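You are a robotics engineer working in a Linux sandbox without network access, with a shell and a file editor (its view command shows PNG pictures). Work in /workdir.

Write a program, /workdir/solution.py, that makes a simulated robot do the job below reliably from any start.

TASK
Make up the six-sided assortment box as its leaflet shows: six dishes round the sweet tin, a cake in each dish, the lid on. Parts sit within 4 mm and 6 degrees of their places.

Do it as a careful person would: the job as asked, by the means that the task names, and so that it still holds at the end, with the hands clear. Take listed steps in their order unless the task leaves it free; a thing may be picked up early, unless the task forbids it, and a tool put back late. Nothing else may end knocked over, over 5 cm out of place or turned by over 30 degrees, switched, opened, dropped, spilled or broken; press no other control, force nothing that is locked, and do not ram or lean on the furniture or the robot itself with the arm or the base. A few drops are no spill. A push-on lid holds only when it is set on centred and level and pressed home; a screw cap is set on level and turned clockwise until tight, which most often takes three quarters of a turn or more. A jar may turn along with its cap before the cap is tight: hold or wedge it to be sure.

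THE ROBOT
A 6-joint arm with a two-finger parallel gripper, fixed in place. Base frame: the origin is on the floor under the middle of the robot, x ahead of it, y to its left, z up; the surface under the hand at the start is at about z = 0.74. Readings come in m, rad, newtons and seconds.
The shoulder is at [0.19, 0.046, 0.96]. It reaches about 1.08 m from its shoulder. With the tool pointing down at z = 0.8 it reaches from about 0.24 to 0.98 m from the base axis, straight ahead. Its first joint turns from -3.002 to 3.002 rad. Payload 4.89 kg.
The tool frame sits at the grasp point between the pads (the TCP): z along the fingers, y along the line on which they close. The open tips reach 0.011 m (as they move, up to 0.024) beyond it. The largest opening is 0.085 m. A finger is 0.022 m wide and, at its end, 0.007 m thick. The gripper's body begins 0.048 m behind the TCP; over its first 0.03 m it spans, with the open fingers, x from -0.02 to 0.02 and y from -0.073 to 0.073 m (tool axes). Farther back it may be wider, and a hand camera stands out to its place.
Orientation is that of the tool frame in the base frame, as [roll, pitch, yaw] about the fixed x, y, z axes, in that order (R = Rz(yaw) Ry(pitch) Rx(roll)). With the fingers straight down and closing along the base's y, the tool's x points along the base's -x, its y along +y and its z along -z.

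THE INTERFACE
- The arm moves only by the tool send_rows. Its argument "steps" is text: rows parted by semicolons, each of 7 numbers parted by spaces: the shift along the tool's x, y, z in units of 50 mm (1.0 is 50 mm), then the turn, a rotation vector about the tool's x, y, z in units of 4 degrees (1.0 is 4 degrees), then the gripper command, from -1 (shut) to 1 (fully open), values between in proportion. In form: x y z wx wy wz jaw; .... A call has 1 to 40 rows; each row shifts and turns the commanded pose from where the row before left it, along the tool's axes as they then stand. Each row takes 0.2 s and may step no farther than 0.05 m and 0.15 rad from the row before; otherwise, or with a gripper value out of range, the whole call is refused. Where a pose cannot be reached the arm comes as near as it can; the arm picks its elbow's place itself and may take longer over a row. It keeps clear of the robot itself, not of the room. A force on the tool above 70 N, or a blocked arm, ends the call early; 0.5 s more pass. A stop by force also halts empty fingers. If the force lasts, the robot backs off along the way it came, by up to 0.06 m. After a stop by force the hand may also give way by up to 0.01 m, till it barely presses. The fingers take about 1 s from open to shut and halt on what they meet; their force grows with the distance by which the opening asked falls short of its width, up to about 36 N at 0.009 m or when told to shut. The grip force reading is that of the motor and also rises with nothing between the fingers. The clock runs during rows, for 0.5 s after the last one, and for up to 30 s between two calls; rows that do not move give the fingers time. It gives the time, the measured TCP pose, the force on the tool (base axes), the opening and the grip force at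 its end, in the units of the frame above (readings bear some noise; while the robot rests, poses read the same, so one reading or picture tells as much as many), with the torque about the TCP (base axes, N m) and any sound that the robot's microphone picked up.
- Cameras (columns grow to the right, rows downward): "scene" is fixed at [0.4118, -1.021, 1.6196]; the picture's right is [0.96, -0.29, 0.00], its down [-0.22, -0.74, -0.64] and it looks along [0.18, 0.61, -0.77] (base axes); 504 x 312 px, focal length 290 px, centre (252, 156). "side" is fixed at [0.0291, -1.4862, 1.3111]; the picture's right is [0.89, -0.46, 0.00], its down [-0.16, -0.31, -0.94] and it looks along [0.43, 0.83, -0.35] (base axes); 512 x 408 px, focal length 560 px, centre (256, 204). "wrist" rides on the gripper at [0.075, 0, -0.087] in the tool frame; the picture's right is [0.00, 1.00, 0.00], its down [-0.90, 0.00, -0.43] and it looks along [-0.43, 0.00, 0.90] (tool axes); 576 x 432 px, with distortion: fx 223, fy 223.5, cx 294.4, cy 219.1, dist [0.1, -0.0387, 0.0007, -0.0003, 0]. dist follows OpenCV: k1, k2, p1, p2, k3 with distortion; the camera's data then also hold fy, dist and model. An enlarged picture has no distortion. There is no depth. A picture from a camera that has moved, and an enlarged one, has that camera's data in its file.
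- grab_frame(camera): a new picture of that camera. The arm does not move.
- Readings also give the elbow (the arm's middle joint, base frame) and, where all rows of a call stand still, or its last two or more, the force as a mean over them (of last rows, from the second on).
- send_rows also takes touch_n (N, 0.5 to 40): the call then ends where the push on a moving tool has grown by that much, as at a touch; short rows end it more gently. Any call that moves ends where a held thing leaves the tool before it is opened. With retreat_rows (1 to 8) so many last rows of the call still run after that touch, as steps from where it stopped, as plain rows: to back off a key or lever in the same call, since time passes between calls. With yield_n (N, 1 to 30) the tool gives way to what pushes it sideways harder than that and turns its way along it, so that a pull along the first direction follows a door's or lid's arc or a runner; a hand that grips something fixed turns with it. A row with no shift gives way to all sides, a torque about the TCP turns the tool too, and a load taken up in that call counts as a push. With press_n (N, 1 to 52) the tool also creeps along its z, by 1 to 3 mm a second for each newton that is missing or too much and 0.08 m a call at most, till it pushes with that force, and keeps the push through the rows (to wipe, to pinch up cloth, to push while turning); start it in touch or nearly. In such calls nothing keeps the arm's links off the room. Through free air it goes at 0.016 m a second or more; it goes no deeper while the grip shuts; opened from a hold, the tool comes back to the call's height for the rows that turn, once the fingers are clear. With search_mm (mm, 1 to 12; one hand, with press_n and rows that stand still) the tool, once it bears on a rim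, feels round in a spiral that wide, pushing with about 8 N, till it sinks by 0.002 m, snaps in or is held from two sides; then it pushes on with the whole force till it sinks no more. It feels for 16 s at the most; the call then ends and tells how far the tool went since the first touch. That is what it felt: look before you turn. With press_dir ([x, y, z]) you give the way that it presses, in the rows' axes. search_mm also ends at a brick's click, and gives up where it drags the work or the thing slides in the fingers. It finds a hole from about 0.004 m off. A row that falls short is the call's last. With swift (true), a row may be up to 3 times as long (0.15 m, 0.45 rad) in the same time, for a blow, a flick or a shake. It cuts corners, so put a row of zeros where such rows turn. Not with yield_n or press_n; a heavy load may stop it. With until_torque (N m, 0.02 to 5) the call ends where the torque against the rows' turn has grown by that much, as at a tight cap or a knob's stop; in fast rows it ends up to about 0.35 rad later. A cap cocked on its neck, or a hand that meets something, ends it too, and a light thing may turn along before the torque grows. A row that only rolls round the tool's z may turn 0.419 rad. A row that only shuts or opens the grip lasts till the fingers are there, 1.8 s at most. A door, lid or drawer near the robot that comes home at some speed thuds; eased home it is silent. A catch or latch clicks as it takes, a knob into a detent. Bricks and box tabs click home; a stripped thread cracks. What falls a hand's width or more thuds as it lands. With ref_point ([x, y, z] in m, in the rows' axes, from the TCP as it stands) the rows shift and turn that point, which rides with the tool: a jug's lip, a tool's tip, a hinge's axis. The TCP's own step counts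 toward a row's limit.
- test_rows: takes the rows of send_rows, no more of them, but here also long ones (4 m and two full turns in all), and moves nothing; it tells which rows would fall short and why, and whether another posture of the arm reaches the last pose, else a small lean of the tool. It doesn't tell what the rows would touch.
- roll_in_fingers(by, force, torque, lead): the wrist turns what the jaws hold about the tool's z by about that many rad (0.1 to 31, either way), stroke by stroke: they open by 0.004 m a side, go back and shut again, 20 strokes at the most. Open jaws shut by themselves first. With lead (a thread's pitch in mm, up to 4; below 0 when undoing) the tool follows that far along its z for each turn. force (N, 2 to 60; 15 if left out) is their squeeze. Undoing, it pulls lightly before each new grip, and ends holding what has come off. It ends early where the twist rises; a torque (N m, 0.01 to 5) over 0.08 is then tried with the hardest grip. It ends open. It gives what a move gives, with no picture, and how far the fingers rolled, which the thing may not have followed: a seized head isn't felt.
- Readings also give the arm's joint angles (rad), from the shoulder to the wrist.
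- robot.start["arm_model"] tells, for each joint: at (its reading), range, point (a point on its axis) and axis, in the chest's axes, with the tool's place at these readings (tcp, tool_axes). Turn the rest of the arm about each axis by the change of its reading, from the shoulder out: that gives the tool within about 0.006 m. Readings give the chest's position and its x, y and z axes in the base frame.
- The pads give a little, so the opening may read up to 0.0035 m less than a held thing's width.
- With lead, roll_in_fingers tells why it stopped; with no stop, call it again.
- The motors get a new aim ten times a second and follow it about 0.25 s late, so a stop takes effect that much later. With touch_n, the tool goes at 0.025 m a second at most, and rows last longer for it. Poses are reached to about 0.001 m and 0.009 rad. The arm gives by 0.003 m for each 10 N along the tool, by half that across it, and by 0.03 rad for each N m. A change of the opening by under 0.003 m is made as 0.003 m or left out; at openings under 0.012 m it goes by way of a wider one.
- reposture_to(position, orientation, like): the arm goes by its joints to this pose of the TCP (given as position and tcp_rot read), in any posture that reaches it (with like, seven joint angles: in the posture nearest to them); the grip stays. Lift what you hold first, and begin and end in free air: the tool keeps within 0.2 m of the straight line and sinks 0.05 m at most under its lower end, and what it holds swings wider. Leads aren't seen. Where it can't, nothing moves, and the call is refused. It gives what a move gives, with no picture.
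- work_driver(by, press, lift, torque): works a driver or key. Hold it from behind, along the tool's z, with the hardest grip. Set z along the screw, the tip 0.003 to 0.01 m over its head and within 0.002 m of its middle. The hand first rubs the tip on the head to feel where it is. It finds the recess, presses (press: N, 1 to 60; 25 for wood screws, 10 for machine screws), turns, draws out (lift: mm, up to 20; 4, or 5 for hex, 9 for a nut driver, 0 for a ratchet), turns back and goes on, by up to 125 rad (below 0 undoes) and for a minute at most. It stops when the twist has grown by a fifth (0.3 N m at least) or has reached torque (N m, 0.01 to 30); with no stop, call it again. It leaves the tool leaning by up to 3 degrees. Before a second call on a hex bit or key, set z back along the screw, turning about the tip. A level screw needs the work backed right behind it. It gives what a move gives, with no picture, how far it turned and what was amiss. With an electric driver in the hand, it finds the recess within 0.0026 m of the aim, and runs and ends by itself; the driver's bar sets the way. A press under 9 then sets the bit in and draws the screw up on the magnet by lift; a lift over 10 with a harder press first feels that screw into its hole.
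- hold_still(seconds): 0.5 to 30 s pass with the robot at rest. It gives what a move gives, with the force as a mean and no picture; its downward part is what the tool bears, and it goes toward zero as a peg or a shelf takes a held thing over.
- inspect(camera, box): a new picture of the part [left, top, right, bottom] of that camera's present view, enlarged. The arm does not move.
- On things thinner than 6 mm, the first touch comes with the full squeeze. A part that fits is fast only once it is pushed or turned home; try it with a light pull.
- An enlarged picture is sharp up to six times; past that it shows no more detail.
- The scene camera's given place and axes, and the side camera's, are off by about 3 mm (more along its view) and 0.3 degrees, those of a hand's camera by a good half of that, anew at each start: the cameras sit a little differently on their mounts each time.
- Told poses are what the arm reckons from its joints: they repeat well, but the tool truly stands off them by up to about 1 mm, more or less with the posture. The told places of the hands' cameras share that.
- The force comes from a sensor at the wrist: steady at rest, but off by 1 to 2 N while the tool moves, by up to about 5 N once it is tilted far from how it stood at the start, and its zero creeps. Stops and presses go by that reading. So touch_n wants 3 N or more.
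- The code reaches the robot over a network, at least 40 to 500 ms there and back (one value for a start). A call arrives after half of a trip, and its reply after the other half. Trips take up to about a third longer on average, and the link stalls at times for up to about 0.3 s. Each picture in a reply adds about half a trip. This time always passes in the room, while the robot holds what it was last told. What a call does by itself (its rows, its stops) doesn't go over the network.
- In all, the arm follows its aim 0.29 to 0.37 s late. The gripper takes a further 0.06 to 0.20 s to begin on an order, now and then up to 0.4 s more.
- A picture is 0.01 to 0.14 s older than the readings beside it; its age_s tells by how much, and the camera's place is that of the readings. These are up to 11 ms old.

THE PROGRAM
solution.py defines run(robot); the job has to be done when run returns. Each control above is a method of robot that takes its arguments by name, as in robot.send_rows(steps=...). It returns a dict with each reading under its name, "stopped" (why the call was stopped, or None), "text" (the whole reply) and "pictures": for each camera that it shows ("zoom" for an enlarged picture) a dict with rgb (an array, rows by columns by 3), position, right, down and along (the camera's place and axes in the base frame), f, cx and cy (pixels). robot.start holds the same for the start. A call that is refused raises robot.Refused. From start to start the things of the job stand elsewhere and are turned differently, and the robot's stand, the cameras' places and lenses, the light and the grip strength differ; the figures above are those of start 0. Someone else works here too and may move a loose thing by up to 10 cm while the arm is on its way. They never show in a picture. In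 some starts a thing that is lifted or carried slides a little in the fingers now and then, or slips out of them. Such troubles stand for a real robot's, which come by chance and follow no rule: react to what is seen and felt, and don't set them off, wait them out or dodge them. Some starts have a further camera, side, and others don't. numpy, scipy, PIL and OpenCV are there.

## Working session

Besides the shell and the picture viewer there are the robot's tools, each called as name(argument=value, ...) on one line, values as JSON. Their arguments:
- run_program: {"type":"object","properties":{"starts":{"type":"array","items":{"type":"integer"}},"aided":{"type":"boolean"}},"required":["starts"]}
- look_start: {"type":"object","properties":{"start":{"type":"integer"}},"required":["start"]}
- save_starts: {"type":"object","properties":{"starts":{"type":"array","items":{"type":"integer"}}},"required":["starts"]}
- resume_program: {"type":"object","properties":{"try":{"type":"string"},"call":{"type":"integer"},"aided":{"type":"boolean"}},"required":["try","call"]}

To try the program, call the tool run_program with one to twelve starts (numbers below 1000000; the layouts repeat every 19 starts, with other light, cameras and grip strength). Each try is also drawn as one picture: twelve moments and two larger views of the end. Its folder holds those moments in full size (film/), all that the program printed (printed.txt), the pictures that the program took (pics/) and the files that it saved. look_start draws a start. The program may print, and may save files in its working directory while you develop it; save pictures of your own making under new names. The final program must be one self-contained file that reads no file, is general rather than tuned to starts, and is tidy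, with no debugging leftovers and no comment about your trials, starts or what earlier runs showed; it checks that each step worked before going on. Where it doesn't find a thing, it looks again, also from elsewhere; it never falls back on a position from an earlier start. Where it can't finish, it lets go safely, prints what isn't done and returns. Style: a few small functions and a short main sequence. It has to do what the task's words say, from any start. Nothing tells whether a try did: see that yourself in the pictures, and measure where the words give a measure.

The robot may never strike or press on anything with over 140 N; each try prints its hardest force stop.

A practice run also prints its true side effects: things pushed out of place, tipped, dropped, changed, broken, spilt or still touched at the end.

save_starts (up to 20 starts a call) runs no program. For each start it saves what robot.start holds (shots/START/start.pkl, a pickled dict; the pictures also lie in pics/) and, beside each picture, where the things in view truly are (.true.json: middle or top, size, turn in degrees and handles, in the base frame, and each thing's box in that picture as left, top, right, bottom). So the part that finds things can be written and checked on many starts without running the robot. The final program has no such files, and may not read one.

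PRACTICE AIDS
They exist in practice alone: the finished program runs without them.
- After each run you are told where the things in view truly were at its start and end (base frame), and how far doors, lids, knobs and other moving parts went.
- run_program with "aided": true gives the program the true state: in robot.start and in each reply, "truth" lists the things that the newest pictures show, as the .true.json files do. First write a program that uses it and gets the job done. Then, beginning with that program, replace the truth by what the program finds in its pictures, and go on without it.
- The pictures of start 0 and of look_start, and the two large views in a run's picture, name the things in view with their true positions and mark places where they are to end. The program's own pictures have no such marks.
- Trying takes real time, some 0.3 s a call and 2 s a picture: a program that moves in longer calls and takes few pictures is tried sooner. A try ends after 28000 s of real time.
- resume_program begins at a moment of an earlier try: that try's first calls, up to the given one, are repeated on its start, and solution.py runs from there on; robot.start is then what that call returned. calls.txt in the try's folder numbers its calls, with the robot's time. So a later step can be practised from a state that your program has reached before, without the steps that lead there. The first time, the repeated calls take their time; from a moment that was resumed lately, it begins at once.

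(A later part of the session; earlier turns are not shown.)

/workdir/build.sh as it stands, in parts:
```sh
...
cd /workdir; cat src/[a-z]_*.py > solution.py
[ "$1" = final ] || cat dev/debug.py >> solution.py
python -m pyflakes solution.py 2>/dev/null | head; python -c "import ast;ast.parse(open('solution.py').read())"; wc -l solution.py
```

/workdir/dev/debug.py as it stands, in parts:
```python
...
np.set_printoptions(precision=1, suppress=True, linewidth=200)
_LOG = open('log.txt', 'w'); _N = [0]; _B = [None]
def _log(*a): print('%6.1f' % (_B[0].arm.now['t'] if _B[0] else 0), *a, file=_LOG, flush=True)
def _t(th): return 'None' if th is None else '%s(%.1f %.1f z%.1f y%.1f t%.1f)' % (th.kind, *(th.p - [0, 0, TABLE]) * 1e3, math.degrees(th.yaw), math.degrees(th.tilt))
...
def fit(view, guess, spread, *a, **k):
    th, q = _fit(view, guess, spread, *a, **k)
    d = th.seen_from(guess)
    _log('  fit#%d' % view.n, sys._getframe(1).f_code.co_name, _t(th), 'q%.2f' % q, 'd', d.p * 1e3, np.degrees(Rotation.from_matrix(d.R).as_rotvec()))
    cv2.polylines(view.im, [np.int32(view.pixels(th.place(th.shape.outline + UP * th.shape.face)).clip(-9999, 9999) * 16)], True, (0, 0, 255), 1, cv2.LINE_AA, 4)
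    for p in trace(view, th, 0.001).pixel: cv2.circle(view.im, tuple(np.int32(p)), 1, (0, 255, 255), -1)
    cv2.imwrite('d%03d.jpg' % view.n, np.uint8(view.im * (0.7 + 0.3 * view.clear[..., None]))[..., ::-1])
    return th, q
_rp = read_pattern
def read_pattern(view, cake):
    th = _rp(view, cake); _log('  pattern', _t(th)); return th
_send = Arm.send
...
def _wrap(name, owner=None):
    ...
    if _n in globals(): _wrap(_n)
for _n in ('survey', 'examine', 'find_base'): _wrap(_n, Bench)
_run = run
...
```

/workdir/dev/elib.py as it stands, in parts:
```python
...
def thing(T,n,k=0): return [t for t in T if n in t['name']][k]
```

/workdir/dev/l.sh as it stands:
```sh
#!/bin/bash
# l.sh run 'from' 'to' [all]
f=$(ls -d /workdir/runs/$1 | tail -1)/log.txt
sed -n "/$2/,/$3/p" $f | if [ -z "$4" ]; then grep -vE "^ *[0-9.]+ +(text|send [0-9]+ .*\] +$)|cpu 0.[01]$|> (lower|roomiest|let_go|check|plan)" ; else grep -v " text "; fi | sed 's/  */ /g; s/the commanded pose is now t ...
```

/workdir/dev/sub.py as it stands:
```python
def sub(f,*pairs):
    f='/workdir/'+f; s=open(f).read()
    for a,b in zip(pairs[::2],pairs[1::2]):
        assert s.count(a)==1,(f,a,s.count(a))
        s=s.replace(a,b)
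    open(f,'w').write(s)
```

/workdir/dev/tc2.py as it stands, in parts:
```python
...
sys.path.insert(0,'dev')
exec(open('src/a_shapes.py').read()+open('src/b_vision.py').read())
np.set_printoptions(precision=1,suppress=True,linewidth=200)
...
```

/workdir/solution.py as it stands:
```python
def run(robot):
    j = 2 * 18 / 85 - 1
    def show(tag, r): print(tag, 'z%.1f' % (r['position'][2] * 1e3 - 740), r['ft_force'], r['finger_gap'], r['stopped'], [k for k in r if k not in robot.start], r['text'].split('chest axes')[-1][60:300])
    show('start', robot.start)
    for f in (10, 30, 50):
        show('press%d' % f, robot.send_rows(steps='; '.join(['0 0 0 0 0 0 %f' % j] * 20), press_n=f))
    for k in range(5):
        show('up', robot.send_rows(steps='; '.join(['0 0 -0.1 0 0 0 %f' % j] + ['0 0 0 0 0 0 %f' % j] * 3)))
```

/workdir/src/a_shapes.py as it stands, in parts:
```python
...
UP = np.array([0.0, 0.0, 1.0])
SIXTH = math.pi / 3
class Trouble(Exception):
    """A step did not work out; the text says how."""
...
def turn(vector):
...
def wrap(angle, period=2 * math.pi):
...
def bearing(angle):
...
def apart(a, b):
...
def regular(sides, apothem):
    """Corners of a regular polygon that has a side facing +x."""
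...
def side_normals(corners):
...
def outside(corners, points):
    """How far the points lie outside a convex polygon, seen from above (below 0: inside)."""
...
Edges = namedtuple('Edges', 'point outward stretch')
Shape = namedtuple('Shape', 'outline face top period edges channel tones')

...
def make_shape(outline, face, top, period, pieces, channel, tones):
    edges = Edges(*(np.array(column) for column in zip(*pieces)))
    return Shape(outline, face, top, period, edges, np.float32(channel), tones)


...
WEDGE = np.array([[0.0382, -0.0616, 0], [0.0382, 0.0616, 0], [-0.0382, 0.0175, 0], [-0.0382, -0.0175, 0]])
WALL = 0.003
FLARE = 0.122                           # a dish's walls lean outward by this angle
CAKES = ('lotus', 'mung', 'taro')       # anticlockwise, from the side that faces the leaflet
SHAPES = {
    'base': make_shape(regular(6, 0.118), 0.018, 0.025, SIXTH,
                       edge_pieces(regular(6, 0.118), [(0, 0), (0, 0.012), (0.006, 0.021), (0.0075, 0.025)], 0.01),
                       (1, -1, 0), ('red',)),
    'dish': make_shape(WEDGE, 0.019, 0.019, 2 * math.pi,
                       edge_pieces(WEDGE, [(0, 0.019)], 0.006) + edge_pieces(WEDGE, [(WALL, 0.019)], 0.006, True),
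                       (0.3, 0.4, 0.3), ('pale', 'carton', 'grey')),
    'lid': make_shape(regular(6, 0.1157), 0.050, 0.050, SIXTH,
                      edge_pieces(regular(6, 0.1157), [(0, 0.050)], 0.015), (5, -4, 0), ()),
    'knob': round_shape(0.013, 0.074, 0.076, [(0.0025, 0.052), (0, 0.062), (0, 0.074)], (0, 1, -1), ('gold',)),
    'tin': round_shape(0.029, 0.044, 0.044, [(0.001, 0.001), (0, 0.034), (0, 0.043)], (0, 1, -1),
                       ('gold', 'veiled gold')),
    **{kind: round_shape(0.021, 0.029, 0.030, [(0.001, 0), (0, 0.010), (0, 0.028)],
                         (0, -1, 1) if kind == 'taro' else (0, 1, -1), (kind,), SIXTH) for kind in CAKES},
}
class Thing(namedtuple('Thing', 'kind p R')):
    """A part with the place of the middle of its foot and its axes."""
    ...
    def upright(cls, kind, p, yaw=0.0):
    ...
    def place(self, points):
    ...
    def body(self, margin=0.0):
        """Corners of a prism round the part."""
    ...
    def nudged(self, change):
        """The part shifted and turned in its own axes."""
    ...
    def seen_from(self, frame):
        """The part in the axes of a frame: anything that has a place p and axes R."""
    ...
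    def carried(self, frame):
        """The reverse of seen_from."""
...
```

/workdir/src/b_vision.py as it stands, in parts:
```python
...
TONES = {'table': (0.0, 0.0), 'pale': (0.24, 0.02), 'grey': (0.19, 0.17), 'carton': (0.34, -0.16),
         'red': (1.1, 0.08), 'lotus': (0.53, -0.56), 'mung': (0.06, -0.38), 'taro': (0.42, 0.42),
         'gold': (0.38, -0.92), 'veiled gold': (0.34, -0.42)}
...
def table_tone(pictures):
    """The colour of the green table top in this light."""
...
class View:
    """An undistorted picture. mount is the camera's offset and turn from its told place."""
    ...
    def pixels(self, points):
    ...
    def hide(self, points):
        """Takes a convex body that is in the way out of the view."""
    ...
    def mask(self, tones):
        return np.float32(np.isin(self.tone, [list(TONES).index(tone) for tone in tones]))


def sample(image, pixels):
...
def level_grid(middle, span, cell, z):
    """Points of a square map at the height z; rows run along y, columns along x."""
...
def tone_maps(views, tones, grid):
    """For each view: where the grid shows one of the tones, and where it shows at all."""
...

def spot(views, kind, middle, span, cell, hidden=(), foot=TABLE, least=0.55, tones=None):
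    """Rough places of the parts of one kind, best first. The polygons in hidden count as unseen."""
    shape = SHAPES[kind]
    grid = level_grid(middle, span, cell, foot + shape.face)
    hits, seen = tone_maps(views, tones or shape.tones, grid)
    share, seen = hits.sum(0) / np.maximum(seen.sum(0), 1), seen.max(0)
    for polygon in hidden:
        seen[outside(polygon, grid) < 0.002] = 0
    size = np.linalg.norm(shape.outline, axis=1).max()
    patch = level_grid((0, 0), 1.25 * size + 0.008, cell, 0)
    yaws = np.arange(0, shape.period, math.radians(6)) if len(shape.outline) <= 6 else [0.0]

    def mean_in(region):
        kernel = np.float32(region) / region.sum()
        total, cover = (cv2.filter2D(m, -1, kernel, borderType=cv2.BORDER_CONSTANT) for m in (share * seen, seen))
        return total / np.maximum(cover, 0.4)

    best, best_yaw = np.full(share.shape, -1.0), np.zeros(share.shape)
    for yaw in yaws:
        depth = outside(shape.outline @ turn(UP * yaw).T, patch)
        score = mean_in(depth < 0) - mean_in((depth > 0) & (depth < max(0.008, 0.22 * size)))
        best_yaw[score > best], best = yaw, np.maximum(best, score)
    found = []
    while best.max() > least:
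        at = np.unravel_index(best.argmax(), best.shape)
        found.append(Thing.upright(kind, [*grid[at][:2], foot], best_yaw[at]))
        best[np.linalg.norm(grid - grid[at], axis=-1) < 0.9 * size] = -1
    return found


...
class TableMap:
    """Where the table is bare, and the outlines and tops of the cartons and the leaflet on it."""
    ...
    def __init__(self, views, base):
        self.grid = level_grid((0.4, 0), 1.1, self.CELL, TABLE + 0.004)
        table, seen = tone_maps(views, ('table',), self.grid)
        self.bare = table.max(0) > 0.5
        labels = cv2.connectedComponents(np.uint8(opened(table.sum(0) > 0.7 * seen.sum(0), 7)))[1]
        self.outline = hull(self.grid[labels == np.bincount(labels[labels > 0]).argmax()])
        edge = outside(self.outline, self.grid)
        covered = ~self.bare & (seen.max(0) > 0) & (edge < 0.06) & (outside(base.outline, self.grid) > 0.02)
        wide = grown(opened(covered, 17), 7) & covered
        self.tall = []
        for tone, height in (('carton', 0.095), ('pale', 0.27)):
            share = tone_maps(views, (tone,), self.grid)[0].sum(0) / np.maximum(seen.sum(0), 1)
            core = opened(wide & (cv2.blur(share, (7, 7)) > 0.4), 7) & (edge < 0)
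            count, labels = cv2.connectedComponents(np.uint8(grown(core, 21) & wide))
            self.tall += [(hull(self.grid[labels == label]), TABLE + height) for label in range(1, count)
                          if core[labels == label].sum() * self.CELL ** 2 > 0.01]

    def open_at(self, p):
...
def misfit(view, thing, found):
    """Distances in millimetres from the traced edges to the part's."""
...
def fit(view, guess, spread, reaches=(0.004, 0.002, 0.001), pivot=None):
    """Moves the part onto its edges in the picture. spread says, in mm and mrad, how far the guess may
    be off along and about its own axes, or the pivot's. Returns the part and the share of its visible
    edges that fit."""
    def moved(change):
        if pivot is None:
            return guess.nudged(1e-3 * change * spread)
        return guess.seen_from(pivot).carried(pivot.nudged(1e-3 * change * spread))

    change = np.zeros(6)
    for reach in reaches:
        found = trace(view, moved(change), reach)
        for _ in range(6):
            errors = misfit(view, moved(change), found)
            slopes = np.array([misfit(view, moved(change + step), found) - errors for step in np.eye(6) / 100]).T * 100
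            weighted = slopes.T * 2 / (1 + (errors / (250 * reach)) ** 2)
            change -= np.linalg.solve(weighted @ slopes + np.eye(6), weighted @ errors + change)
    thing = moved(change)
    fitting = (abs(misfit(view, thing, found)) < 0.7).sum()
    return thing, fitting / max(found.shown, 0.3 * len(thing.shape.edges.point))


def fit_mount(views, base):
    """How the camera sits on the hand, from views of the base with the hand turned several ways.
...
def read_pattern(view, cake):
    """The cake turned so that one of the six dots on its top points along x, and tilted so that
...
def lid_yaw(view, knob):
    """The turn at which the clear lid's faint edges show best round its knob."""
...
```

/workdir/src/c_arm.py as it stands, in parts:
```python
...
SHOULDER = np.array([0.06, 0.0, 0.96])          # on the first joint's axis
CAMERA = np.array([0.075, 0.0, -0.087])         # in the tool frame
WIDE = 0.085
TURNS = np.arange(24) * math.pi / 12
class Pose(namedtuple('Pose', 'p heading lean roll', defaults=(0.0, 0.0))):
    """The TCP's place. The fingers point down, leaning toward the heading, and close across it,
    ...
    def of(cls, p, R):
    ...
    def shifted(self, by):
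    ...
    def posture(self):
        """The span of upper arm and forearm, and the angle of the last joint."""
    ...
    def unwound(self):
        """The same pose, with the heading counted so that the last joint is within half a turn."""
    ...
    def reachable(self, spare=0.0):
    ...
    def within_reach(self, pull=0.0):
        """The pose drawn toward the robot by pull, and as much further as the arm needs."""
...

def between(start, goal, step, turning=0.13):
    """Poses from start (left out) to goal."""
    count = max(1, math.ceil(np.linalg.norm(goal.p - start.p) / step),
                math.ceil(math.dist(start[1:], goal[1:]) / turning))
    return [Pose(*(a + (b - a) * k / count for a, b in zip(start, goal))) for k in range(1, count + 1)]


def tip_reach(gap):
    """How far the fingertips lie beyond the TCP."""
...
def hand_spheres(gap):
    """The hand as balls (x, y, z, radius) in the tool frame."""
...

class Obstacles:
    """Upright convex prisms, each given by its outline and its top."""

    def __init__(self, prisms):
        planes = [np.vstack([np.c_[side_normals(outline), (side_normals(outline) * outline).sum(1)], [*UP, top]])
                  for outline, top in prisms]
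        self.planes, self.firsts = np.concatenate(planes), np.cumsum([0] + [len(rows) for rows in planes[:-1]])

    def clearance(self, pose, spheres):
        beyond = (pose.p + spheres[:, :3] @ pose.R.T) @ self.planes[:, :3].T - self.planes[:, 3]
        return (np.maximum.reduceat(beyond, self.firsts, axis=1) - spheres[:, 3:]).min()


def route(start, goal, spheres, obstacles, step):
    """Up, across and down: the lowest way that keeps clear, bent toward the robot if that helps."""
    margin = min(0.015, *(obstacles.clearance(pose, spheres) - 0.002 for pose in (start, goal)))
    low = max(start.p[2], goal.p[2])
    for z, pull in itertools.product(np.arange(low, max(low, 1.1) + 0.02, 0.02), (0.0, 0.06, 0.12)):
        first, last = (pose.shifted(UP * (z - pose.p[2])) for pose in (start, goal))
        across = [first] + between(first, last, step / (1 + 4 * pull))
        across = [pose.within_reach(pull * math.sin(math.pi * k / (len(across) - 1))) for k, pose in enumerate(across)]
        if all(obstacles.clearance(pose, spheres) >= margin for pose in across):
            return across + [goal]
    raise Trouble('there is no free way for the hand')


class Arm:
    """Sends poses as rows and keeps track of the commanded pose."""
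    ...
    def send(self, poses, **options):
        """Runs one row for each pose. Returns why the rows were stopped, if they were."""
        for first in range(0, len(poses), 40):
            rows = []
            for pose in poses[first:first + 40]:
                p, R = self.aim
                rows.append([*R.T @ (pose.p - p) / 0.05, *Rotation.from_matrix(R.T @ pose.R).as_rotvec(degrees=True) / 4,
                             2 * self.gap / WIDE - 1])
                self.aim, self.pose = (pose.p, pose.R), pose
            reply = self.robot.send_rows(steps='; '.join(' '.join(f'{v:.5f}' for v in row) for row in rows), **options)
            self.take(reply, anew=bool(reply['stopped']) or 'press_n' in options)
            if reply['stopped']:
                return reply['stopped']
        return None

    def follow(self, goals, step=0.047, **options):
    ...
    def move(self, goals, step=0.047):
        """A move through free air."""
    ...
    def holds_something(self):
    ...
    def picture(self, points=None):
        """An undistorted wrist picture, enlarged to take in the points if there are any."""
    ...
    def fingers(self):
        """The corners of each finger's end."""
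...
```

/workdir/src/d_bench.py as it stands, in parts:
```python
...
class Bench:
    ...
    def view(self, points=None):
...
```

```bash
cd /workdir
python - <<'EOF'
exec(open('dev/sub.py').read())
sub('src/a_shapes.py',
"('red',)),", "{'red': 1}),",
"(0.3, 0.4, 0.3), ('pale', 'carton', 'grey')),", "(0.3, 0.4, 0.3), {'pale': 1, 'carton': 1, 'grey': 1}),",
"(5, -4, 0), ()),", "(5, -4, 0), {}),",
"(0, 1, -1), ('gold',)),", "(0, 1, -1), {'gold': 1}),",
"""(0, 0.043)], (0, 1, -1),
                       ('gold', 'veiled gold')),""", """(0, 0.043)], (1, 0, -0.6),
                       {'gold': 1, 'veiled gold': 1, 'pale': 0.5, 'carton': 0.5, 'grey': 0.4}),""",
"(kind,), SIXTH)", "{kind: 1}, SIXTH)",
"WALL = 0.003\n", "WALL = 0.003\nFLOOR = 0.005                           # of the base\n")
sub('src/b_vision.py',
"""        return np.float32(np.isin(self.tone, [list(TONES).index(tone) for tone in tones]))""",
"""        return np.float32([tones.get(name, 0) for name in TONES])[self.tone]""",
"tone_maps(views, ('table',), self.grid)", "tone_maps(views, {'table': 1}, self.grid)",
"tone_maps(views, (tone,), self.grid)", "tone_maps(views, {tone: 1}, self.grid)",
"""    best, best_yaw = np.full(share.shape, -1.0), np.zeros(share.shape)
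    for yaw in yaws:
        depth = outside(shape.outline @ turn(UP * yaw).T, patch)
        score = mean_in(depth < 0) - mean_in((depth > 0) & (depth < max(0.008, 0.22 * size)))
        best_yaw[score > best], best = yaw, np.maximum(best, score)
    found = []
    while best.max() > least:
        at = np.unravel_index(best.argmax(), best.shape)
        found.append(Thing.upright(kind, [*grid[at][:2], foot], best_yaw[at]))
        best[np.linalg.norm(grid - grid[at], axis=-1) < 0.9 * size] = -1
    return found
""",
"""    return best_matches(kind, grid, lambda depth: mean_in(depth < 0) - mean_in((depth > 0) & (depth < ring)), least)


def spot_rims(view, middle, span, foot, packed):
    \"\"\"Rough places of dishes by their bright rims, whatever they lie on. Packed dishes are left out.\"\"\"
    cell = 0.0015
    grid = level_grid(middle, span, cell, foot + SHAPES['dish'].face)
    allowed = view.mask(SHAPES['dish'].tones) * view.clear
    for dish in packed:
        corners = np.int32(view.pixels(dish.place(0.975 * WEDGE + UP * dish.shape.face)))
        cv2.polylines(allowed, [corners], True, 0, math.ceil(0.006 * view.f / np.linalg.norm(view.eye - dish.p)))
    light = sample(cv2.blur(view.rgb.mean(2), (3, 3)), view.pixels(grid))
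    ridges = cv2.morphologyEx(light, cv2.MORPH_TOPHAT, np.ones((5, 5))) > 0.05 * light
    ridges &= sample(allowed, view.pixels(grid)) > 0.5
    near = np.exp(-(cv2.distanceTransform(np.uint8(~ridges), cv2.DIST_L2, 3) * cell / 0.004) ** 2)

    def score(depth):
        rim = np.float32(abs(depth + WALL / 2) < cell / 2)
        return cv2.filter2D(near, -1, rim / rim.sum(), borderType=cv2.BORDER_CONSTANT)

    return best_matches('dish', grid, score, 0.35, 0.25)
""",
"""    size = np.linalg.norm(shape.outline, axis=1).max()
    patch = level_grid((0, 0), 1.25 * size + 0.008, cell, 0)
    yaws = np.arange(0, shape.period, math.radians(6)) if len(shape.outline) <= 6 else [0.0]
""",
"""    ring = max(0.008, 0.22 * shape.size)
""",
"""def spot(views, kind,""",
"""def best_matches(kind, grid, score, least, spacing=0.9):
    \"\"\"The places and turns on a map where the part scores best. score makes a map of scores from a
    patch that tells how far each cell lies outside the part.\"\"\"
    shape = SHAPES[kind]
    patch = level_grid((0, 0), 1.25 * shape.size + 0.008, grid[0, 1, 0] - grid[0, 0, 0], 0)
    yaws = np.arange(0, shape.period, math.radians(5)) if len(shape.outline) <= 6 else [0.0]
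    best, best_yaw = np.full(grid.shape[:2], -1.0), np.zeros(grid.shape[:2])
    for yaw in yaws:
        scores = score(outside(shape.outline @ turn(UP * yaw).T, patch))
        best_yaw[scores > best], best = yaw, np.maximum(best, scores)
    found = []
    while best.max() > least and len(found) < 12:
        at = np.unravel_index(best.argmax(), best.shape)
        found.append(Thing.upright(kind, grid[at] - UP * shape.face, best_yaw[at]))
        best[np.linalg.norm(grid - grid[at], axis=-1) < spacing * shape.size] = -1
    return found


def spot(views, kind,""",
"    fitting = (abs(misfit(view, thing, found)) < 0.7).sum()", "    fitting = (abs(misfit(view, thing, found)) < (1.2 if thing.kind in CAKES else 0.7)).sum()")
sub('src/a_shapes.py',
"Shape = namedtuple('Shape', 'outline face top period edges channel tones')", "Shape = namedtuple('Shape', 'outline size face top period edges channel tones')",
"return Shape(outline, face,", "return Shape(outline, np.linalg.norm(outline, axis=1).max(), face,")
EOF
ls runs/015_start19/v0{15..30}.pkl | wc -l; W=150 dev/l.sh 015_start19 ' 73.2' ' 230' | grep -E "examine|!|set_aside|pick_up dish" | grep -v "lid\|knob" | head -24;  W=150 dev/l.sh 015_start25 ' 326.6' ' 400' | grep -E "examine|!|set_aside|pick_up dish" | grep -v "lid\|knob" | head -6
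```

```text
16
 73.2 ! seat the move was stopped: stopped in row 20: the held thing left the tool; 
 104.7 > examine dish(857.7 -371.2 z6.0 y-12.0 t0.0)
 108.0 fit#25 examine dish(857.4 -370.8 z6.0 y-10.0 t0.0) q1.00 d [ 0.1 -1.6 0. ] [0. 0. 2.]
 108.0 < examine dish(857.4 -370.8 z6.0 y-10.0 t0.0) cpu 0.4
 108.0 > set_aside dish(857.4 -370.8 z6.0 y-10.0 t0.0)
 136.4 > examine dish(857.4 -370.8 z6.0 y-10.0 t0.0)
 139.6 fit#34 examine dish(857.6 -371.0 z6.0 y-9.9 t0.0) q1.00 d [ 0.2 -0.1 0. ] [0. 0. 2.1]
 139.6 < examine dish(857.6 -371.0 z6.0 y-9.9 t0.0) cpu 0.4
 139.6 > pick_up dish(857.6 -371.0 z6.0 y-9.9 t0.0) [820 -364 z36.8 h1.40 l0.00 r-0.12]
 144.2 fit#35 pick_up dish(857.2 -370.5 z6.0 y-9.9 t0.0) q0.90 d [-0.5 0.4 0. ] [ 0. 0. -0.]
 164.2 > examine dish(569.7 5.1 z-0.7 y-9.8 t0.3)
 166.3 fit#38 examine dish(569.2 4.6 z-0.7 y-9.6 t0.0) q1.00 d [-0.4 -0.6 0. ] [0. 0. 2.4]
 166.3 < examine dish(569.2 4.6 z-0.7 y-9.6 t0.0) cpu 0.4
 166.3 > pick_up dish(569.2 4.6 z-0.7 y-9.6 t0.0) [532 11 z30.1 h1.40 l0.00 r-0.12]
 169.8 fit#39 pick_up dish(569.8 5.2 z-0.7 y-9.6 t0.0) q1.00 d [0.5 0.7 0. ] [0. 0. 0.]
 181.4 ! seat the move was stopped: stopped in row 18: the held thing left the tool; 
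 212.7 > examine dish(815.5 -314.9 z6.0 y6.0 t0.0)
 216.1 fit#49 examine dish(815.7 -312.9 z6.0 y5.2 t0.0) q0.72 d [0.1 0. 0. ] [ 0. 0. -0.8]
 216.1 < examine dish(815.7 -312.9 z6.0 y5.2 t0.0) cpu 0.4
 216.1 > pick_up dish(815.7 -312.9 z6.0 y5.2 t0.0) [778 -316 z36.8 h1.66 l0.00 r-0.12]
 220.0 fit#50 pick_up dish(815.2 -313.6 z6.0 y5.4 t0.0) q0.48 d [-0.6 -0.7 0. ] [0. 0. 0.2]
 242.5 > examine dish(596.6 -170.8 z0.0 y156.0 t0.0)
 246.1 fit#54 examine dish(596.2 -171.2 z0.0 y156.2 t0.0) q1.00 d [0.2 0.6 0. ] [0. 0. 0.2]
 246.1 < examine dish(596.2 -171.2 z0.0 y156.2 t0.0) cpu 0.4
 326.6 ! seat the move was stopped: stopped in row 9: the held thing left the tool; 
 360.7 > examine dish(750.7 -90.3 z0.0 y-30.0 t0.0)
 365.5 fit#67 examine dish(750.3 -91.3 z0.0 y-30.6 t0.0) q1.00 d [-0.9 0.6 0. ] [ 0. 0. -0.6]
 365.5 < examine dish(750.3 -91.3 z0.0 y-30.6 t0.0) cpu 0.5
 365.5 > pick_up dish(750.3 -91.3 z0.0 y-30.6 t0.0) [717 -72 z30.8 h1.04 l0.00 r-0.12]
 371.1 fit#68 pick_up dish(750.5 -90.6 z0.0 y-30.7 t0.0) q1.00 d [-0.2 0.7 0. ] [ 0. 0. -0.]
```

```bash
cd /workdir && python - <<'EOF'
exec(open('dev/sub.py').read())
sub('src/c_arm.py',
"def between(start, goal, step, turning=0.13):", "def between(start, goal, step, turning=0.125):",
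'''class Obstacles:
    """Upright convex prisms, each given by its outline and its top."""

    def __init__(self, prisms):
        planes = [np.vstack([np.c_[side_normals(outline), (side_normals(outline) * outline).sum(1)], [*UP, top]])
                  for outline, top in prisms]
        self.planes, self.firsts = np.concatenate(planes), np.cumsum([0] + [len(rows) for rows in planes[:-1]])
''',
'''def prism(outline, top):
    """An upright convex body without a bottom, as planes (normal, offset)."""
    normals = side_normals(outline)
    return np.vstack([np.c_[normals, (normals * outline).sum(1)], [*UP, top]])


def solids(thing):
    """The part as convex bodies: the walls of a hollow one, else all of it."""
    outline, top = thing.shape.outline, thing.shape.top
    bodies = [prism(outline, top)]
    if thing.kind in ('base', 'dish'):
        inward = side_normals(outline) * (0.009 if thing.kind == 'base' else WALL)
        bodies = [prism(np.array([a, b, b - step, a - step]), top)
                  for a, b, step in zip(outline, np.roll(outline, -1, 0), inward)]
    if thing.kind == 'lid':
        bodies.append(prism(SHAPES['knob'].outline, SHAPES['knob'].top))
    return [np.c_[body[:, :3] @ thing.R.T, body[:, 3] + body[:, :3] @ thing.R.T @ thing.p] for body in bodies]


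class Obstacles:
    """The table, the tall things on it and some parts."""

    def __init__(self, tall, things):
        bodies = [[[*UP, TABLE - 0.002]]] + [prism(*entry) for entry in tall] + sum(map(solids, things), [])
        self.planes, self.firsts = np.concatenate(bodies), np.cumsum([0] + [len(body) for body in bodies[:-1]])
''',
"""    margin = min(0.015, *(obstacles.clearance(pose, spheres) - 0.002 for pose in (start, goal)))
""",
"""    margin = min(0.013, *(obstacles.clearance(pose.shifted(UP * 0.04), spheres) - 0.002 for pose in (start, goal)))
""",
"np.arange(low, max(low, 1.1) + 0.02, 0.02), (0.0, 0.06, 0.12)", "np.arange(low, max(low, 1.1) + 0.01, 0.01), (0.0, 0.06, 0.12)",
"""            reply = self.robot.send_rows(steps='; '.join(' '.join(f'{v:.5f}' for v in row) for row in rows), **options)
""",
"""            steps = '; '.join(' '.join(f'{value:.5f}' for value in row) for row in rows)
            reply = self.robot.send_rows(steps=steps, **options)
""")
s=open('src/b_vision.py').read()
s+='''

ON_TABLE = np.array([3, 3, 0, 0, 0, 60])        # how unsure a guess is: x, y, z and the three turns


def settle(view, guess, ground):
    """The part as it lies near the guess, on the ground or raised by something. None if it is not there."""
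    thing, share = fit(view, Thing.upright(guess.kind, [*guess.p[:2], ground], guess.yaw), ON_TABLE)
    if guess.kind == 'dish':
        raised, better = fit(view, guess, (5, 5, 15, 200, 200, 100), (0.008, 0.005, 0.003, 0.002, 0.001))
    else:
        raised, better = fit(view, guess, (4, 4, 8, 0, 0, 0), (0.006, 0.003, 0.002, 0.001))
    if raised.top > ground + guess.shape.top and (guess.kind in CAKES or better > share + 0.1):
        thing, share = raised, better
    if share < 0.6:
        return None
    if guess.kind == 'knob':
        lid = Thing.upright('lid', thing.p, lid_yaw(view, thing))
        return fit(view, lid, (0.15, 0.15, 0, 0, 0, 30), (0.002, 0.001))[0]
    return read_pattern(view, thing) if guess.kind in CAKES else thing


def share_of(view, thing, tones):
    """How much of the middle of a part's top shows in these tones."""
    points = np.linspace(0.1, 0.8, 8)[:, None, None] * thing.shape.outline + UP * thing.shape.face
    return sample(view.mask(tones), view.pixels(thing.place(points))).mean()
'''
open('src/b_vision.py','w').write(s)
EOF
cat > src/d_bench.py <<'EOF'


# ---------------------------------------------------------------- looking round

# Where the parts belong, in the base's axes and in the leaflet's order.
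PLACES = ([Thing.upright('dish', 0.070 * bearing(k * SIXTH) + FLOOR * UP, k * SIXTH) for k in range(6)]
          + [Thing.upright('tin', FLOOR * UP)]
          + [Thing.upright(CAKES[k % 3], 0.075 * bearing(k * SIXTH) + (FLOOR + WALL) * UP, k * SIXTH) for k in range(6)]
          + [Thing.upright('lid', 0.012 * UP)])


def disc(middle, radius, top=0.0):
    return np.concatenate([middle + regular(8, radius) + UP * z for z in (0, top)])


def azimuth(p):
    return math.atan2(p[1] - SHOULDER[1], p[0] - SHOULDER[0])


def matches(thing, other, shift=0.0025, turned=0.06):
    """Whether two parts lie alike."""
    yaw = abs(wrap(thing.yaw - other.yaw, thing.shape.period)) if thing.kind in ('dish', *CAKES) else 0
    return apart(thing.p, other.p) < shift and abs(thing.top - other.top) < 0.006 and yaw < turned


class Bench:
    """The arm, what is known about the things on the table, and the ways of finding out."""

    def __init__(self, robot):
        self.arm = Arm(robot)
        self.tone = table_tone([robot.start['pictures']['wrist']])
        self.mount = np.zeros(6)
        self.base = self.table = None
        self.loose = []         # parts that are not yet in their places
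        self.packed = {}        # parts in their places, by step, in the base's axes
        self.held = None        # the part in the fingers, in the tool's axes
        self.origin = None      # where that part was taken from
        self.misses = []        # where a part seemed to be and was not

    def in_box(self, kind=None):
        return [part.carried(self.base) for part in self.packed.values() if kind in (None, part.kind)]

    def of_kind(self, kind):
        return [thing for thing in self.loose if thing.kind == kind]

    def forget(self, thing):
        self.loose = [other for other in self.loose if other.kind != thing.kind or apart(other.p, thing.p) > 0.035]

    def note(self, thing):
        self.forget(thing)
        self.loose.append(thing)

    def missed(self, thing):
        return sum(miss.kind == thing.kind and apart(miss.p, thing.p) < 0.02 for miss in self.misses)

    def ground(self, kind, p):
        """The height at which a part stands there."""
        within = outside(self.base.outline, p) < 0
        return TABLE + within * next(place.p[2] for place in PLACES if place.kind == kind)

    def obstacles(self):
        return Obstacles(self.table.tall, [self.base, *self.loose, *self.in_box()])

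    def travel(self, goal):
        spheres = hand_spheres(self.arm.gap)
        if self.held:
            rim = self.held.place(self.held.shape.edges.point[::2, 0] * [1, 1, 0])
            spheres = np.concatenate([spheres, np.c_[rim, np.zeros(len(rim))]])
        step = 0.03 if self.held else 0.042
        self.arm.move(route(self.arm.pose, goal, spheres, self.obstacles(), step), step + 0.005)

    def view(self, points=None):
        view = View(self.arm.picture(points), self.tone, self.mount)
        for finger in self.arm.fingers():
            view.hide(finger)
        return view

    def look_over(self, middle, radius, height):
        """A view of a disc from as nearly straight above as the arm can reach."""
        obstacles, spheres, options = self.obstacles(), hand_spheres(WIDE), []
        for heading, lean in itertools.product(TURNS, (0, -0.15, -0.3, -0.45, 0.15)):
            eye = middle + UP * height - bearing(heading) * max(0, radius - (0.32 - lean) * height)
            wanted = Pose(eye - Pose(eye, heading, lean).R @ CAMERA, heading, lean).unwound()
            pose = wanted.within_reach()
            if abs(pose.posture()[1]) < 2.95 and obstacles.clearance(pose, spheres) > 0.015:
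                cost = 60 * apart(pose.p, wanted.p) + 3 * abs(lean) + 0.3 * abs(pose.heading - self.arm.pose.heading)
                options.append((cost, len(options), pose))
        if not options:
            raise Trouble('the camera cannot get over the place')
        self.arm.gap = WIDE
        self.travel(min(options)[-1])
        return self.view(disc(middle, radius, 0.03))

    def sweep(self, azimuths):
        """Wide views from high over the table."""
        arm, views = self.arm, []
        arm.gap = WIDE
        high = arm.pose.shifted(UP * (1.12 - arm.pose.p[2]))
        arm.move([pose.within_reach() for pose in between(arm.pose, high, 0.04)])
        for angle in sorted(azimuths, reverse=azimuth(arm.p) > np.mean(azimuths)):
            arm.move([Pose(SHOULDER + 0.68 * bearing(angle) + 0.16 * UP, angle + math.pi / 2, -0.15).unwound()])
            views.append(self.view())
        return views

    def find_base(self):
        """Finds the base, and learns from it how the camera sits on the hand."""
        scene = self.arm.robot.grab_frame(camera='scene')['pictures']['scene']
        seen = spot([View(scene, table_tone([scene]), np.zeros(6))], 'base', (0.5, 0), 0.7, 0.008, least=0.4)
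        for azimuths in [[azimuth(base.p)] for base in seen[:1]] + [np.arange(-1.5, 1.6, 0.3)]:
            for base in spot(self.sweep(azimuths), 'base', (0.4, 0), 0.8, 0.004):
                views = []
                for turned, z in ((1.9, 0.97), (0, 0.97), (-1.9, 0.97), (-1.9, 0.87), (0, 0.87)):
                    pose = Pose(np.array([*base.p[:2], z]), azimuth(base.p) + turned)
                    self.arm.move([pose.unwound().within_reach()])
                    views.append(self.view(disc(base.p, 0.155)))
                mount, base, error = fit_mount(views, base)
                if error < 0.6:
                    self.mount, self.base = mount, base
                    return
        raise Trouble('the base was not found')

    def refind_base(self):
        """Looks into the box from above, notes where its base stands and returns the view."""
        for radius, height in ((0.15, 0.30), (0.27, 0.42), (0.15, 0.30)):
            view = self.look_over(self.base.p, radius, height)
            base, share = fit(view, self.base, ON_TABLE)
            if share > 0.6 and radius < 0.2:
                self.base = base
                return view
            for base in spot([view], 'base', self.base.p, 0.3, 0.003, tones={**dict.fromkeys(TONES, 1), 'table': 0})[:1]:
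                self.base = Thing.upright('base', base.p, self.base.yaw + wrap(base.yaw - self.base.yaw, SIXTH))
        raise Trouble('the base is not where it was')

    def review(self, newest=None):
        """Checks the latest layer of parts in the box. What is not seen in its place counts as loose
        again, but for an older dish that something may be hiding."""
        view = self.refind_base()
        latest = PLACES[max(self.packed, default=0)].kind
        for step, part in list(self.packed.items()):
            if part.kind != latest and not {part.kind, latest} <= set(CAKES):
                continue
            part, place = part.carried(self.base), PLACES[step].carried(self.base)
            seen = settle(view, part._replace(kind='knob') if part.kind == 'lid' else part, place.p[2])
            if seen and matches(seen, place, *() if step == newest else (0.0032, 0.08)):
                self.packed[step] = seen.seen_from(self.base)
            elif seen or step == newest or part.kind != 'dish' or share_of(view, part, {'red': 1}) > 0.1:
                del self.packed[step]
                self.note(seen or part)
        return view

    def survey(self, shift=0.0):
        """Maps the table afresh and lists the loose parts."""
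        inside = self.review() if self.table else None
        views = self.sweep(azimuth(self.base.p) + shift + np.arange(-2.5, 3) * 0.28)
        self.table, lids, self.loose = TableMap(views, self.base), self.of_kind('lid'), []
        for kind in ('dish', 'tin', *CAKES, 'lid'):
            wanted = sum(place.kind == kind for step, place in enumerate(PLACES) if step not in self.packed)
            name, cell = {'lid': 'knob'}.get(kind, kind), 0.004 if kind == 'dish' else 0.003
            strays = self.locate(inside, kind, self.base.p, 0.15) if inside and wanted else []
            hidden = [thing.outline for thing in [self.base, *strays]]
            found = spot(views, name, self.table.outline.mean(0), 0.8, cell, hidden,
                         least={'knob': 0.15, 'tin': 0.35}.get(name, 0.5))
            found = [thing._replace(kind=kind) for thing in found
                     if outside(self.base.outline, thing.p) > 0 and self.table.open_at(thing.p)]
            self.loose += sorted(strays + found, key=self.missed)[:wanted]
        for lid in self.of_kind('lid'):
            if lids and apart(lid.p, lids[0].p) < 0.015 and (self.in_box('tin') or self.of_kind('tin')):
                self.note(lids[0])
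            else:
                self.examine(lid)

    def locate(self, view, kind, middle, span):
        """The loose parts of one kind that a view shows round a place, exactly as they lie."""
        name, packed, foot = {'lid': 'knob'}.get(kind, kind), self.in_box(kind), self.ground(kind, middle)
        guesses = spot([view], name, middle, span, 0.002 if kind == 'dish' else 0.001,
                       [part.outline for part in packed], foot, 0.35)[:3]
        if kind == 'dish':
            guesses += spot_rims(view, middle, span, foot + 0.01, packed)[:6]
        found = []
        for guess in guesses:
            thing = settle(view, guess, self.ground(kind, guess.p))
            if thing and not any(matches(thing, other, 0.008, 0.2 if kind == 'dish' else 1) for other in packed + found):
                found.append(thing)
        return found

    def examine(self, rough):
        """Looks at a loose part from above, more widely if it is not there. Returns it as it really
        lies, or None. Of parts that lie on each other it takes the upper one."""
        radius, height = {'lid': (0.15, 0.30), 'dish': (0.09, 0.23)}.get(rough.kind, (0.05, 0.22))
        middle, wider = rough.p, 0.0
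        for _ in range(3):
            view = self.look_over(middle, radius + wider, height + wider)
            found = self.locate(view, rough.kind, middle, radius + wider + 0.02)
            self.forget(rough)
            found.sort(key=lambda thing: 5 * (thing.top - self.ground(thing.kind, thing.p)) - apart(thing.p, middle))
            for thing in found:
                self.note(thing)
            if found and not wider and apart(found[-1].p, middle) < 0.03:
                if rough.kind == 'lid' and not self.in_box('tin'):
                    for tin in spot([view], 'tin', middle, 0.14, 0.002)[:1]:
                        self.note(tin)
                return found[-1]
            if wider and not found:
                break
            middle, wider = (found[-1].p, 0.0) if found else (middle, 0.11)
        self.misses.append(rough)
        return None

    def find(self, place):
        """The handiest loose part for a place, exactly as it lies."""
        def bother(thing):
            return (self.missed(thing), outside(self.base.outline, thing.p) > 0.04,
                    apart(thing.p, place.p) + 5 * max(0, apart(thing.p, SHOULDER) - 0.82))

        for shift in (None, 0.0, 0.14, -0.07):
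            if shift is not None:
                self.survey(shift)
            known = self.of_kind(place.kind)
            thing = self.examine(min(known, key=bother)) if known else None
            if thing:
                return thing
        raise Trouble(f'no {place.kind} was found')
EOF
cat > src/e_steps.py <<'EOF'


# ---------------------------------------------------------------- picking and placing

# Height of the fingertips over the part's foot; openings to come down with, to hold with and to let go with.
Grip = namedtuple('Grip', 'tips wide shut loose')
GRIPS = {'dish': Grip(0.0065, 0.026, 0.0, 0.015), 'tin': Grip(0.027, 0.080, 0.053, 0.070),
         'lid': Grip(0.055, 0.055, 0.018, 0.042), **{cake: Grip(0.018, 0.060, 0.037, 0.051) for cake in CAKES}}
CARRY = 0.045           # a carried part's height over the table
TOUCH = 4.0             # newtons
PAD = 0.006             # from a fingertip to the middle of what it holds
LEANS = (0, 0.12, -0.12, 0.24, -0.24, 0.36, -0.36, 0.48, -0.48, 0.6, -0.6, 0.72, -0.72, -0.84)


def alike(goal):
    """All the ways round in which a part looks the same."""
    return [goal.nudged([0, 0, 0, 0, 0, yaw]) for yaw in np.arange(0, 6.28, goal.shape.period or math.pi / 6)]


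def holds(thing, any_wall):
    """Poses for taking the part, each with a cost. A dish goes into the box by its short wall."""
    grip = GRIPS[thing.kind]
    spots = [(np.zeros(3), heading - thing.yaw, 0.0, 0.0) for heading in TURNS]
    if thing.kind == 'dish':
        spots = []
        for wall, normal in enumerate(side_normals(WEDGE)):
            middle = (WEDGE[wall] + WEDGE[wall - 3]) / 2 - normal * (WALL / 2 + 0.0008)
            for along, side in itertools.product([0] if wall == 2 else any_wall * [-0.02, 0, 0.02], (-1, 1)):
                spots.append((middle + along * np.cross(UP, normal), math.atan2(normal[1], normal[0]) + side * math.pi / 2,
                              side * FLARE, 30 * abs(along)))
    for (point, heading, roll, cost), lean in itertools.product(spots, LEANS):
        pad = Pose(point + UP * (grip.tips + PAD + 0.011 * abs(math.sin(lean))), heading, lean, roll)
        yield Pose.of(thing.place(pad.p + pad.R[:, 2] * (PAD - tip_reach(grip.shut))), thing.R @ pad.R), cost


def pose_for(held, goal):
    """The pose of the hand that brings the held part to the goal."""
    R = goal.R @ held.R.T
    return Pose.of(goal.p - R @ held.p, R)


def plan(bench, thing, goals, any_wall=False):
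    """The best hold on the part, with the one of the goals to take it to. None if nothing works."""
    grip, obstacles = GRIPS[thing.kind], bench.obstacles()

    def awkwardness(pose, gap):
        if not (pose.reachable(0.006) and pose.shifted(UP * 0.06).reachable()):
            return math.inf
        room = obstacles.clearance(pose, hand_spheres(gap))
        return 6 * abs(pose.lean) + 12 * abs(pose.roll) + 400 * max(0, 0.008 - room) if room > 0.0005 else math.inf

    best, least = None, math.inf
    takes = [(cost + awkwardness(take, grip.wide) + 0.15 * abs(take.heading - bench.arm.pose.heading), take)
             for take, cost in holds(thing, any_wall)]
    for first, take in sorted(takes, key=lambda entry: entry[0]):
        held = thing.seen_from(take)
        for goal in goals if first < least else []:
            put = pose_for(held, goal)
            cost = first + awkwardness(put, grip.loose) + 0.3 * abs(put.heading - take.heading)
            if cost < least:
                best, least = (take, goal), cost
    return best


def see_held(bench, also=()):
    """Checks that the part is still in the fingers and notes how it sits there. Returns the view,
    and whether the part was seen well."""
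    arm = bench.arm
    thing, share = bench.held.carried(arm), 1.0
    if not arm.holds_something():
        raise Trouble(f'the {thing.kind} is not in the fingers')
    view = bench.view(np.concatenate([thing.body(0.012), *also]))
    pads = Thing('pads', arm.p + arm.R[:, 2] * (tip_reach(arm.gap) - PAD), arm.R)
    if thing.kind == 'dish':
        dish, share = fit(view, thing, (3, 0.5, 1.5, 15, 50, 10), (0.006, 0.003, 0.0015, 0.001), pads)
        thing = dish if share > 0.45 else thing
    elif thing.kind == 'tin':
        tin, share = fit(view, thing, (2, 1, 1, 10, 20, 0), pivot=pads)
        thing = tin if share > 0.45 else thing
    elif thing.kind == 'lid':
        knob, fitting = fit(view, thing._replace(kind='knob'), (1.5, 0.5, 1, 0, 0, 0), pivot=pads)
        thing = knob._replace(kind='lid') if fitting > 0.6 else thing
        lid, fitting = fit(view, thing, (0, 0, 0, 5, 15, 20), (0.003, 0.001), pads)
        thing = lid if fitting > 0.4 else thing
    bench.held = thing.seen_from(arm)
    if thing.kind != 'lid':
        view.hide(thing.body(0.002))
    return view, share > 0.45


def pick_up(bench, thing, take):
    arm, grip = bench.arm, GRIPS[thing.kind]
    target = thing._replace(kind='knob') if thing.kind == 'lid' else thing
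    arm.gap = grip.wide
    bench.travel(take.shifted(thing.R[:, 2] * (target.shape.top - grip.tips + 0.014)))
    spread = (1.5, 1.5, 1.5, 15, 15, 10) if thing.kind == 'dish' else (0.6, 0.6, 3, 0, 0, 0)
    seen, share = fit(bench.view(target.body(0.015)), target, spread)
    if share < 0.45:
        raise Trouble(f'the {thing.kind} no longer lies where it was')
    seen = seen._replace(kind=thing.kind)
    take = pose_for(thing.seen_from(take), seen)
    if arm.follow([take], 0.005, touch_n=TOUCH) and arm.p[2] > take.p[2] + 0.002:
        raise Trouble(f'the fingers met something on the way to the {thing.kind}')
    arm.grip(grip.shut)
    bench.forget(thing)
    bench.held, bench.origin = seen.seen_from(arm), seen
    arm.move([take.shifted(UP * 0.006), take.shifted(UP * max(0.03, TABLE + CARRY - seen.p[2]))], 0.015)
    see_held(bench)


def let_go(bench):
    """Opens the fingers and lifts them clear. Returns the part where it was left."""
    arm = bench.arm
    thing, bench.held = bench.held.carried(arm), None
    bench.note(thing)
    arm.grip(GRIPS[thing.kind].loose)
    arm.move([arm.pose.shifted(UP * 0.045).within_reach()], 0.015)
    return thing


def lower(bench, goal, slack=0.002):
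    """Lowers the held part to the goal, feeling for a touch. Tells whether it got there."""
    pose = pose_for(bench.held, goal)
    bench.arm.follow([pose], 0.003, touch_n=TOUCH)
    return bench.arm.p[2] - pose.p[2] < slack


def set_aside(bench, thing):
    """Moves a part to a free place on the table that is in easy reach."""
    bench.survey()
    bench.note(thing)
    table, size = bench.table, thing.shape.size
    free = table.bare & (outside(table.outline, table.grid) < 0)
    for other in [bench.base, *bench.loose]:
        free &= outside(other.outline, table.grid) > 0
    room = cv2.distanceTransform(np.uint8(free), cv2.DIST_L2, 5) * table.CELL
    reach = np.linalg.norm((table.grid - SHOULDER)[..., :2], axis=-1)
    cost = (np.linalg.norm(table.grid - thing.p, axis=-1) + 9 * np.maximum(0, size + 0.04 - room)
            + 9 * np.maximum(0, abs(reach - 0.63) - 0.15) + 99 * (room < size + 0.01))
    x, y, _ = table.grid[np.unravel_index(cost.argmin(), cost.shape)]
    way = plan(bench, thing, [Thing.upright(thing.kind, [x, y, TABLE], yaw) for yaw in thing.yaw + TURNS[::2]], True)
    if not way or cost.min() > 99:
        raise Trouble(f'the {thing.kind} cannot be moved aside')
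    take, goal = way
    pick_up(bench, thing, take)
    bench.travel(pose_for(bench.held, goal).shifted(UP * 0.03))
    see_held(bench)
    lower(bench, goal)
    let_go(bench)


def roomiest(bench, goal):
    """The dish shifted to where it passes the base's wall and its neighbours with most room."""
    shifts = level_grid((0, 0), 0.003, 0.00025, 0).reshape(-1, 1, 3)
    corners = goal.outline + shifts
    room = -outside(bench.base.place(regular(6, 0.109)), corners).max(1)
    for other in bench.in_box():
        normals = side_normals(other.outline)
        room = np.minimum(room, (corners @ normals.T - (normals * other.outline).sum(1)).min(1).max(1))
    best = (room - 0.05 * np.linalg.norm(shifts[:, 0], axis=1)).argmax()
    return goal._replace(p=goal.p + shifts[best, 0])


def seat(bench, place, step):
    """Brings the held part over its place in the box, and down into it."""
    arm = bench.arm
    for _ in range(4):
        bench.travel(pose_for(bench.held, place.carried(bench.base)).shifted(UP * 0.03))
        view, seen = see_held(bench, [bench.base.body(0.005)])
        base, share = fit(view, bench.base, (1.5, 1.5, 0, 0, 0, 12))
        if share < 0.4 or not seen:
            raise Trouble('the base is not where it was' if seen else f'the {place.kind} hangs askew in the fingers')
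        bench.base = base
        goal = place.carried(base)
        entry = roomiest(bench, goal).nudged([0, 0, 0.0005, 0, 0, 0]) if goal.kind == 'dish' else goal
        arm.move([pose_for(bench.held, entry).shifted(UP * 0.028)])
        if lower(bench, entry, 0.005):
            if goal.kind == 'dish':
                lower(bench, goal.nudged([0.0008, -0.001 * (0 < step < 5), -0.0005, 0, 0, 0]))
            if goal.kind == 'lid':
                arm.send([arm.pose] * 10, press_n=12, press_dir=list(-arm.R[2]))
            return let_go(bench)
        arm.move([arm.pose.shifted(UP * 0.008)])
    raise Trouble(f'the {place.kind} does not go down into its place')


def free_hand(bench):
    """Sets down what the fingers still hold, where it came from if they can get there, and lifts them."""
    arm = bench.arm
    if bench.held:
        arm.grip(arm.gap)
        thing = bench.held.carried(arm)
        goal = Thing.upright(thing.kind, [*thing.p[:2], bench.ground(thing.kind, thing.p)], thing.yaw)
        with contextlib.suppress(Trouble):
            if arm.holds_something():
                bench.travel(pose_for(bench.held, bench.origin).shifted(UP * 0.03))
                goal = bench.origin
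        if arm.holds_something():
            lower(bench, goal)
            arm.grip(GRIPS[thing.kind].loose)
        bench.held = None
        bench.note(goal)
    arm.follow([arm.pose.shifted(UP * 0.05).within_reach()], 0.02)


# ---------------------------------------------------------------- the job

def move_in(bench, step):
    """One go at a step: checks that the part is already in its place, or clears the way, or packs it."""
    thing = bench.find(PLACES[step].carried(bench.base))
    place = PLACES[step].carried(bench.base)
    lids = [lid for lid in bench.of_kind('lid') if thing.kind != 'lid'
            and (outside(lid.outline, thing.p) < 0 or apart(lid.p, bench.base.p) < 0.22)]
    if thing.kind != 'lid' and matches(thing, place):
        bench.forget(thing)
        bench.packed[step] = thing.seen_from(bench.base)
    elif lids:
        set_aside(bench, bench.find(lids[0]))
    elif way := plan(bench, thing, alike(place)):
        pick_up(bench, thing, way[0])
        thing = seat(bench, way[1].seen_from(bench.base), step)
        bench.forget(thing)
        bench.packed[step] = thing.seen_from(bench.base)
        bench.review(step)
    else:
        set_aside(bench, thing)


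def fill(bench, step):
    """Gets one part into its place, whatever slips or is moved on the way."""
    upset = False
    for _ in range(12):
        try:
            if upset:
                free_hand(bench)
                bench.review()
            upset = False
            move_in(bench, step)
            if step in bench.packed:
                return
        except Trouble as trouble:
            print(f'Part {step + 1}: {trouble}.')
            upset = True
    raise Trouble(f'the {PLACES[step].kind} could not be put in its place')


def run(robot):
    bench = Bench(robot)
    try:
        bench.find_base()
        bench.survey()
        leaflet = max(bench.table.tall, key=lambda entry: entry[1])[0]
        bench.base = min(alike(bench.base), key=lambda base: apart(leaflet.mean(0), base.place([0.1, 0, 0])))
        for _ in range(2 * len(PLACES)):
            missing = [step for step in range(len(PLACES)) if step not in bench.packed]
            if not missing:
                return
            fill(bench, missing[0])
        raise Trouble('parts keep leaving their places')
    except Trouble as trouble:
        free_hand(bench)
        print(f'Not done: {trouble}. Still to pack:',
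              ', '.join(place.kind for step, place in enumerate(PLACES) if step not in bench.packed))
EOF
python - <<'EOF'
exec(open('/workdir/dev/sub.py').read())
sub('dev/debug.py',
"for _n in ('survey', 'examine', 'find_base'): _wrap(_n, Bench)",
"""for _n in ('survey', 'examine', 'find_base', 'review'): _wrap(_n, Bench)
_settle = settle
def settle(view, guess, ground):
    _Q[0] = []
    th = _settle(view, guess, ground); qs = _Q[0]; _Q[0] = None
    _log('  settle#%d' % view.n, sys._getframe(1).f_code.co_name, _t(guess), '->', _t(th), ' '.join('%.2f' % q for q in qs))
    if th:
        cv2.polylines(view.im, [np.int32(view.pixels(th.place(th.shape.outline + UP * th.shape.face)).clip(-9999, 9999) * 16)], True, (0, 0, 255), 1, cv2.LINE_AA, 4)
    cv2.imwrite('d%03d.jpg' % view.n, np.uint8(view.im * (0.7 + 0.3 * view.clear[..., None]))[..., ::-1])
    return th
# forced drops, to practise the recovery
_follow = Arm.follow; _dropped = {}
def _f(self, goals, step=0.047, **o):
    b = _B[0]; names = [sys._getframe(k).f_code.co_name for k in (1, 2, 3)]
    if DROP and b.held and names[1] == 'travel' and names[2] in ('seat', 'set_aside') and len(goals) > 6:
        key = (len(b.packed), b.held.kind); rng = np.random.default_rng(int(abs(self.p[0]) * 1e7))
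        kind = 'cake' if b.held.kind in CAKES else b.held.kind
        if key not in _dropped and rng.random() < DROP.get(kind, 0):
            _dropped[key] = 1
            k = int(len(goals) * (rng.uniform(0.6, 1) if rng.random() < 0.8 else rng.uniform(0.1, 0.6)))
            poses = [self.pose]
            for goal in goals: poses += between(poses[-1], goal, step)
            k = min(k + len(poses) - len(goals) - 1, 36); poses = (poses[1:] + poses[-1:] * 3)[:k + 2]; rows = []
            for i, pose in enumerate(poses):
                p, R = self.aim; gap = self.gap + (0.028 if i >= k - 1 else 0)
                rows.append([*R.T @ (pose.p - p) / 0.05, *Rotation.from_matrix(R.T @ pose.R).as_rotvec(degrees=True) / 4, min(1, 2 * gap / WIDE - 1)])
                self.aim, self.pose = (pose.p, pose.R), pose
            self.take(self.robot.send_rows(steps='; '.join(' '.join(f'{v:.5f}' for v in row) for row in rows)), anew=True)
            _log('DROP', _t(b.held.carried(self)))
            return 'forced drop'
        _dropped.setdefault(key, 0)
    return _follow(self, goals, step, **o)
Arm.follow = _f""",
"""    d = th.seen_from(guess)
""", """    if _Q[0] is not None: _Q[0].append(q); return th, q
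    d = th.seen_from(guess)
""",
"_N = [0];", "_N = [0]; _Q = [None]; DROP = {} #DROP\n",
"    th = _rp(view, cake); _log('  pattern', _t(th)); return th", "    th = _rp(view, cake); return th")
s=open('/workdir/dev/debug.py').read().replace("#DROP\n _B","#DROP\n_B"); open('/workdir/dev/debug.py','w').write(s)
EOF
cat build.sh; ./build.sh; python -c "import ast;ast.parse(open('solution.py').read())"; python -m pyflakes solution.py 2>&1 | head
```

```text
#!/bin/bash
cd /workdir; cat src/[a-z]_*.py > solution.py
[ "$1" = final ] || cat dev/debug.py >> solution.py
python -m pyflakes solution.py 2>/dev/null | head; python -c "import ast;ast.parse(open('solution.py').read())"; wc -l solution.py
1227 solution.py
python3.13: No module named pyflakes
```

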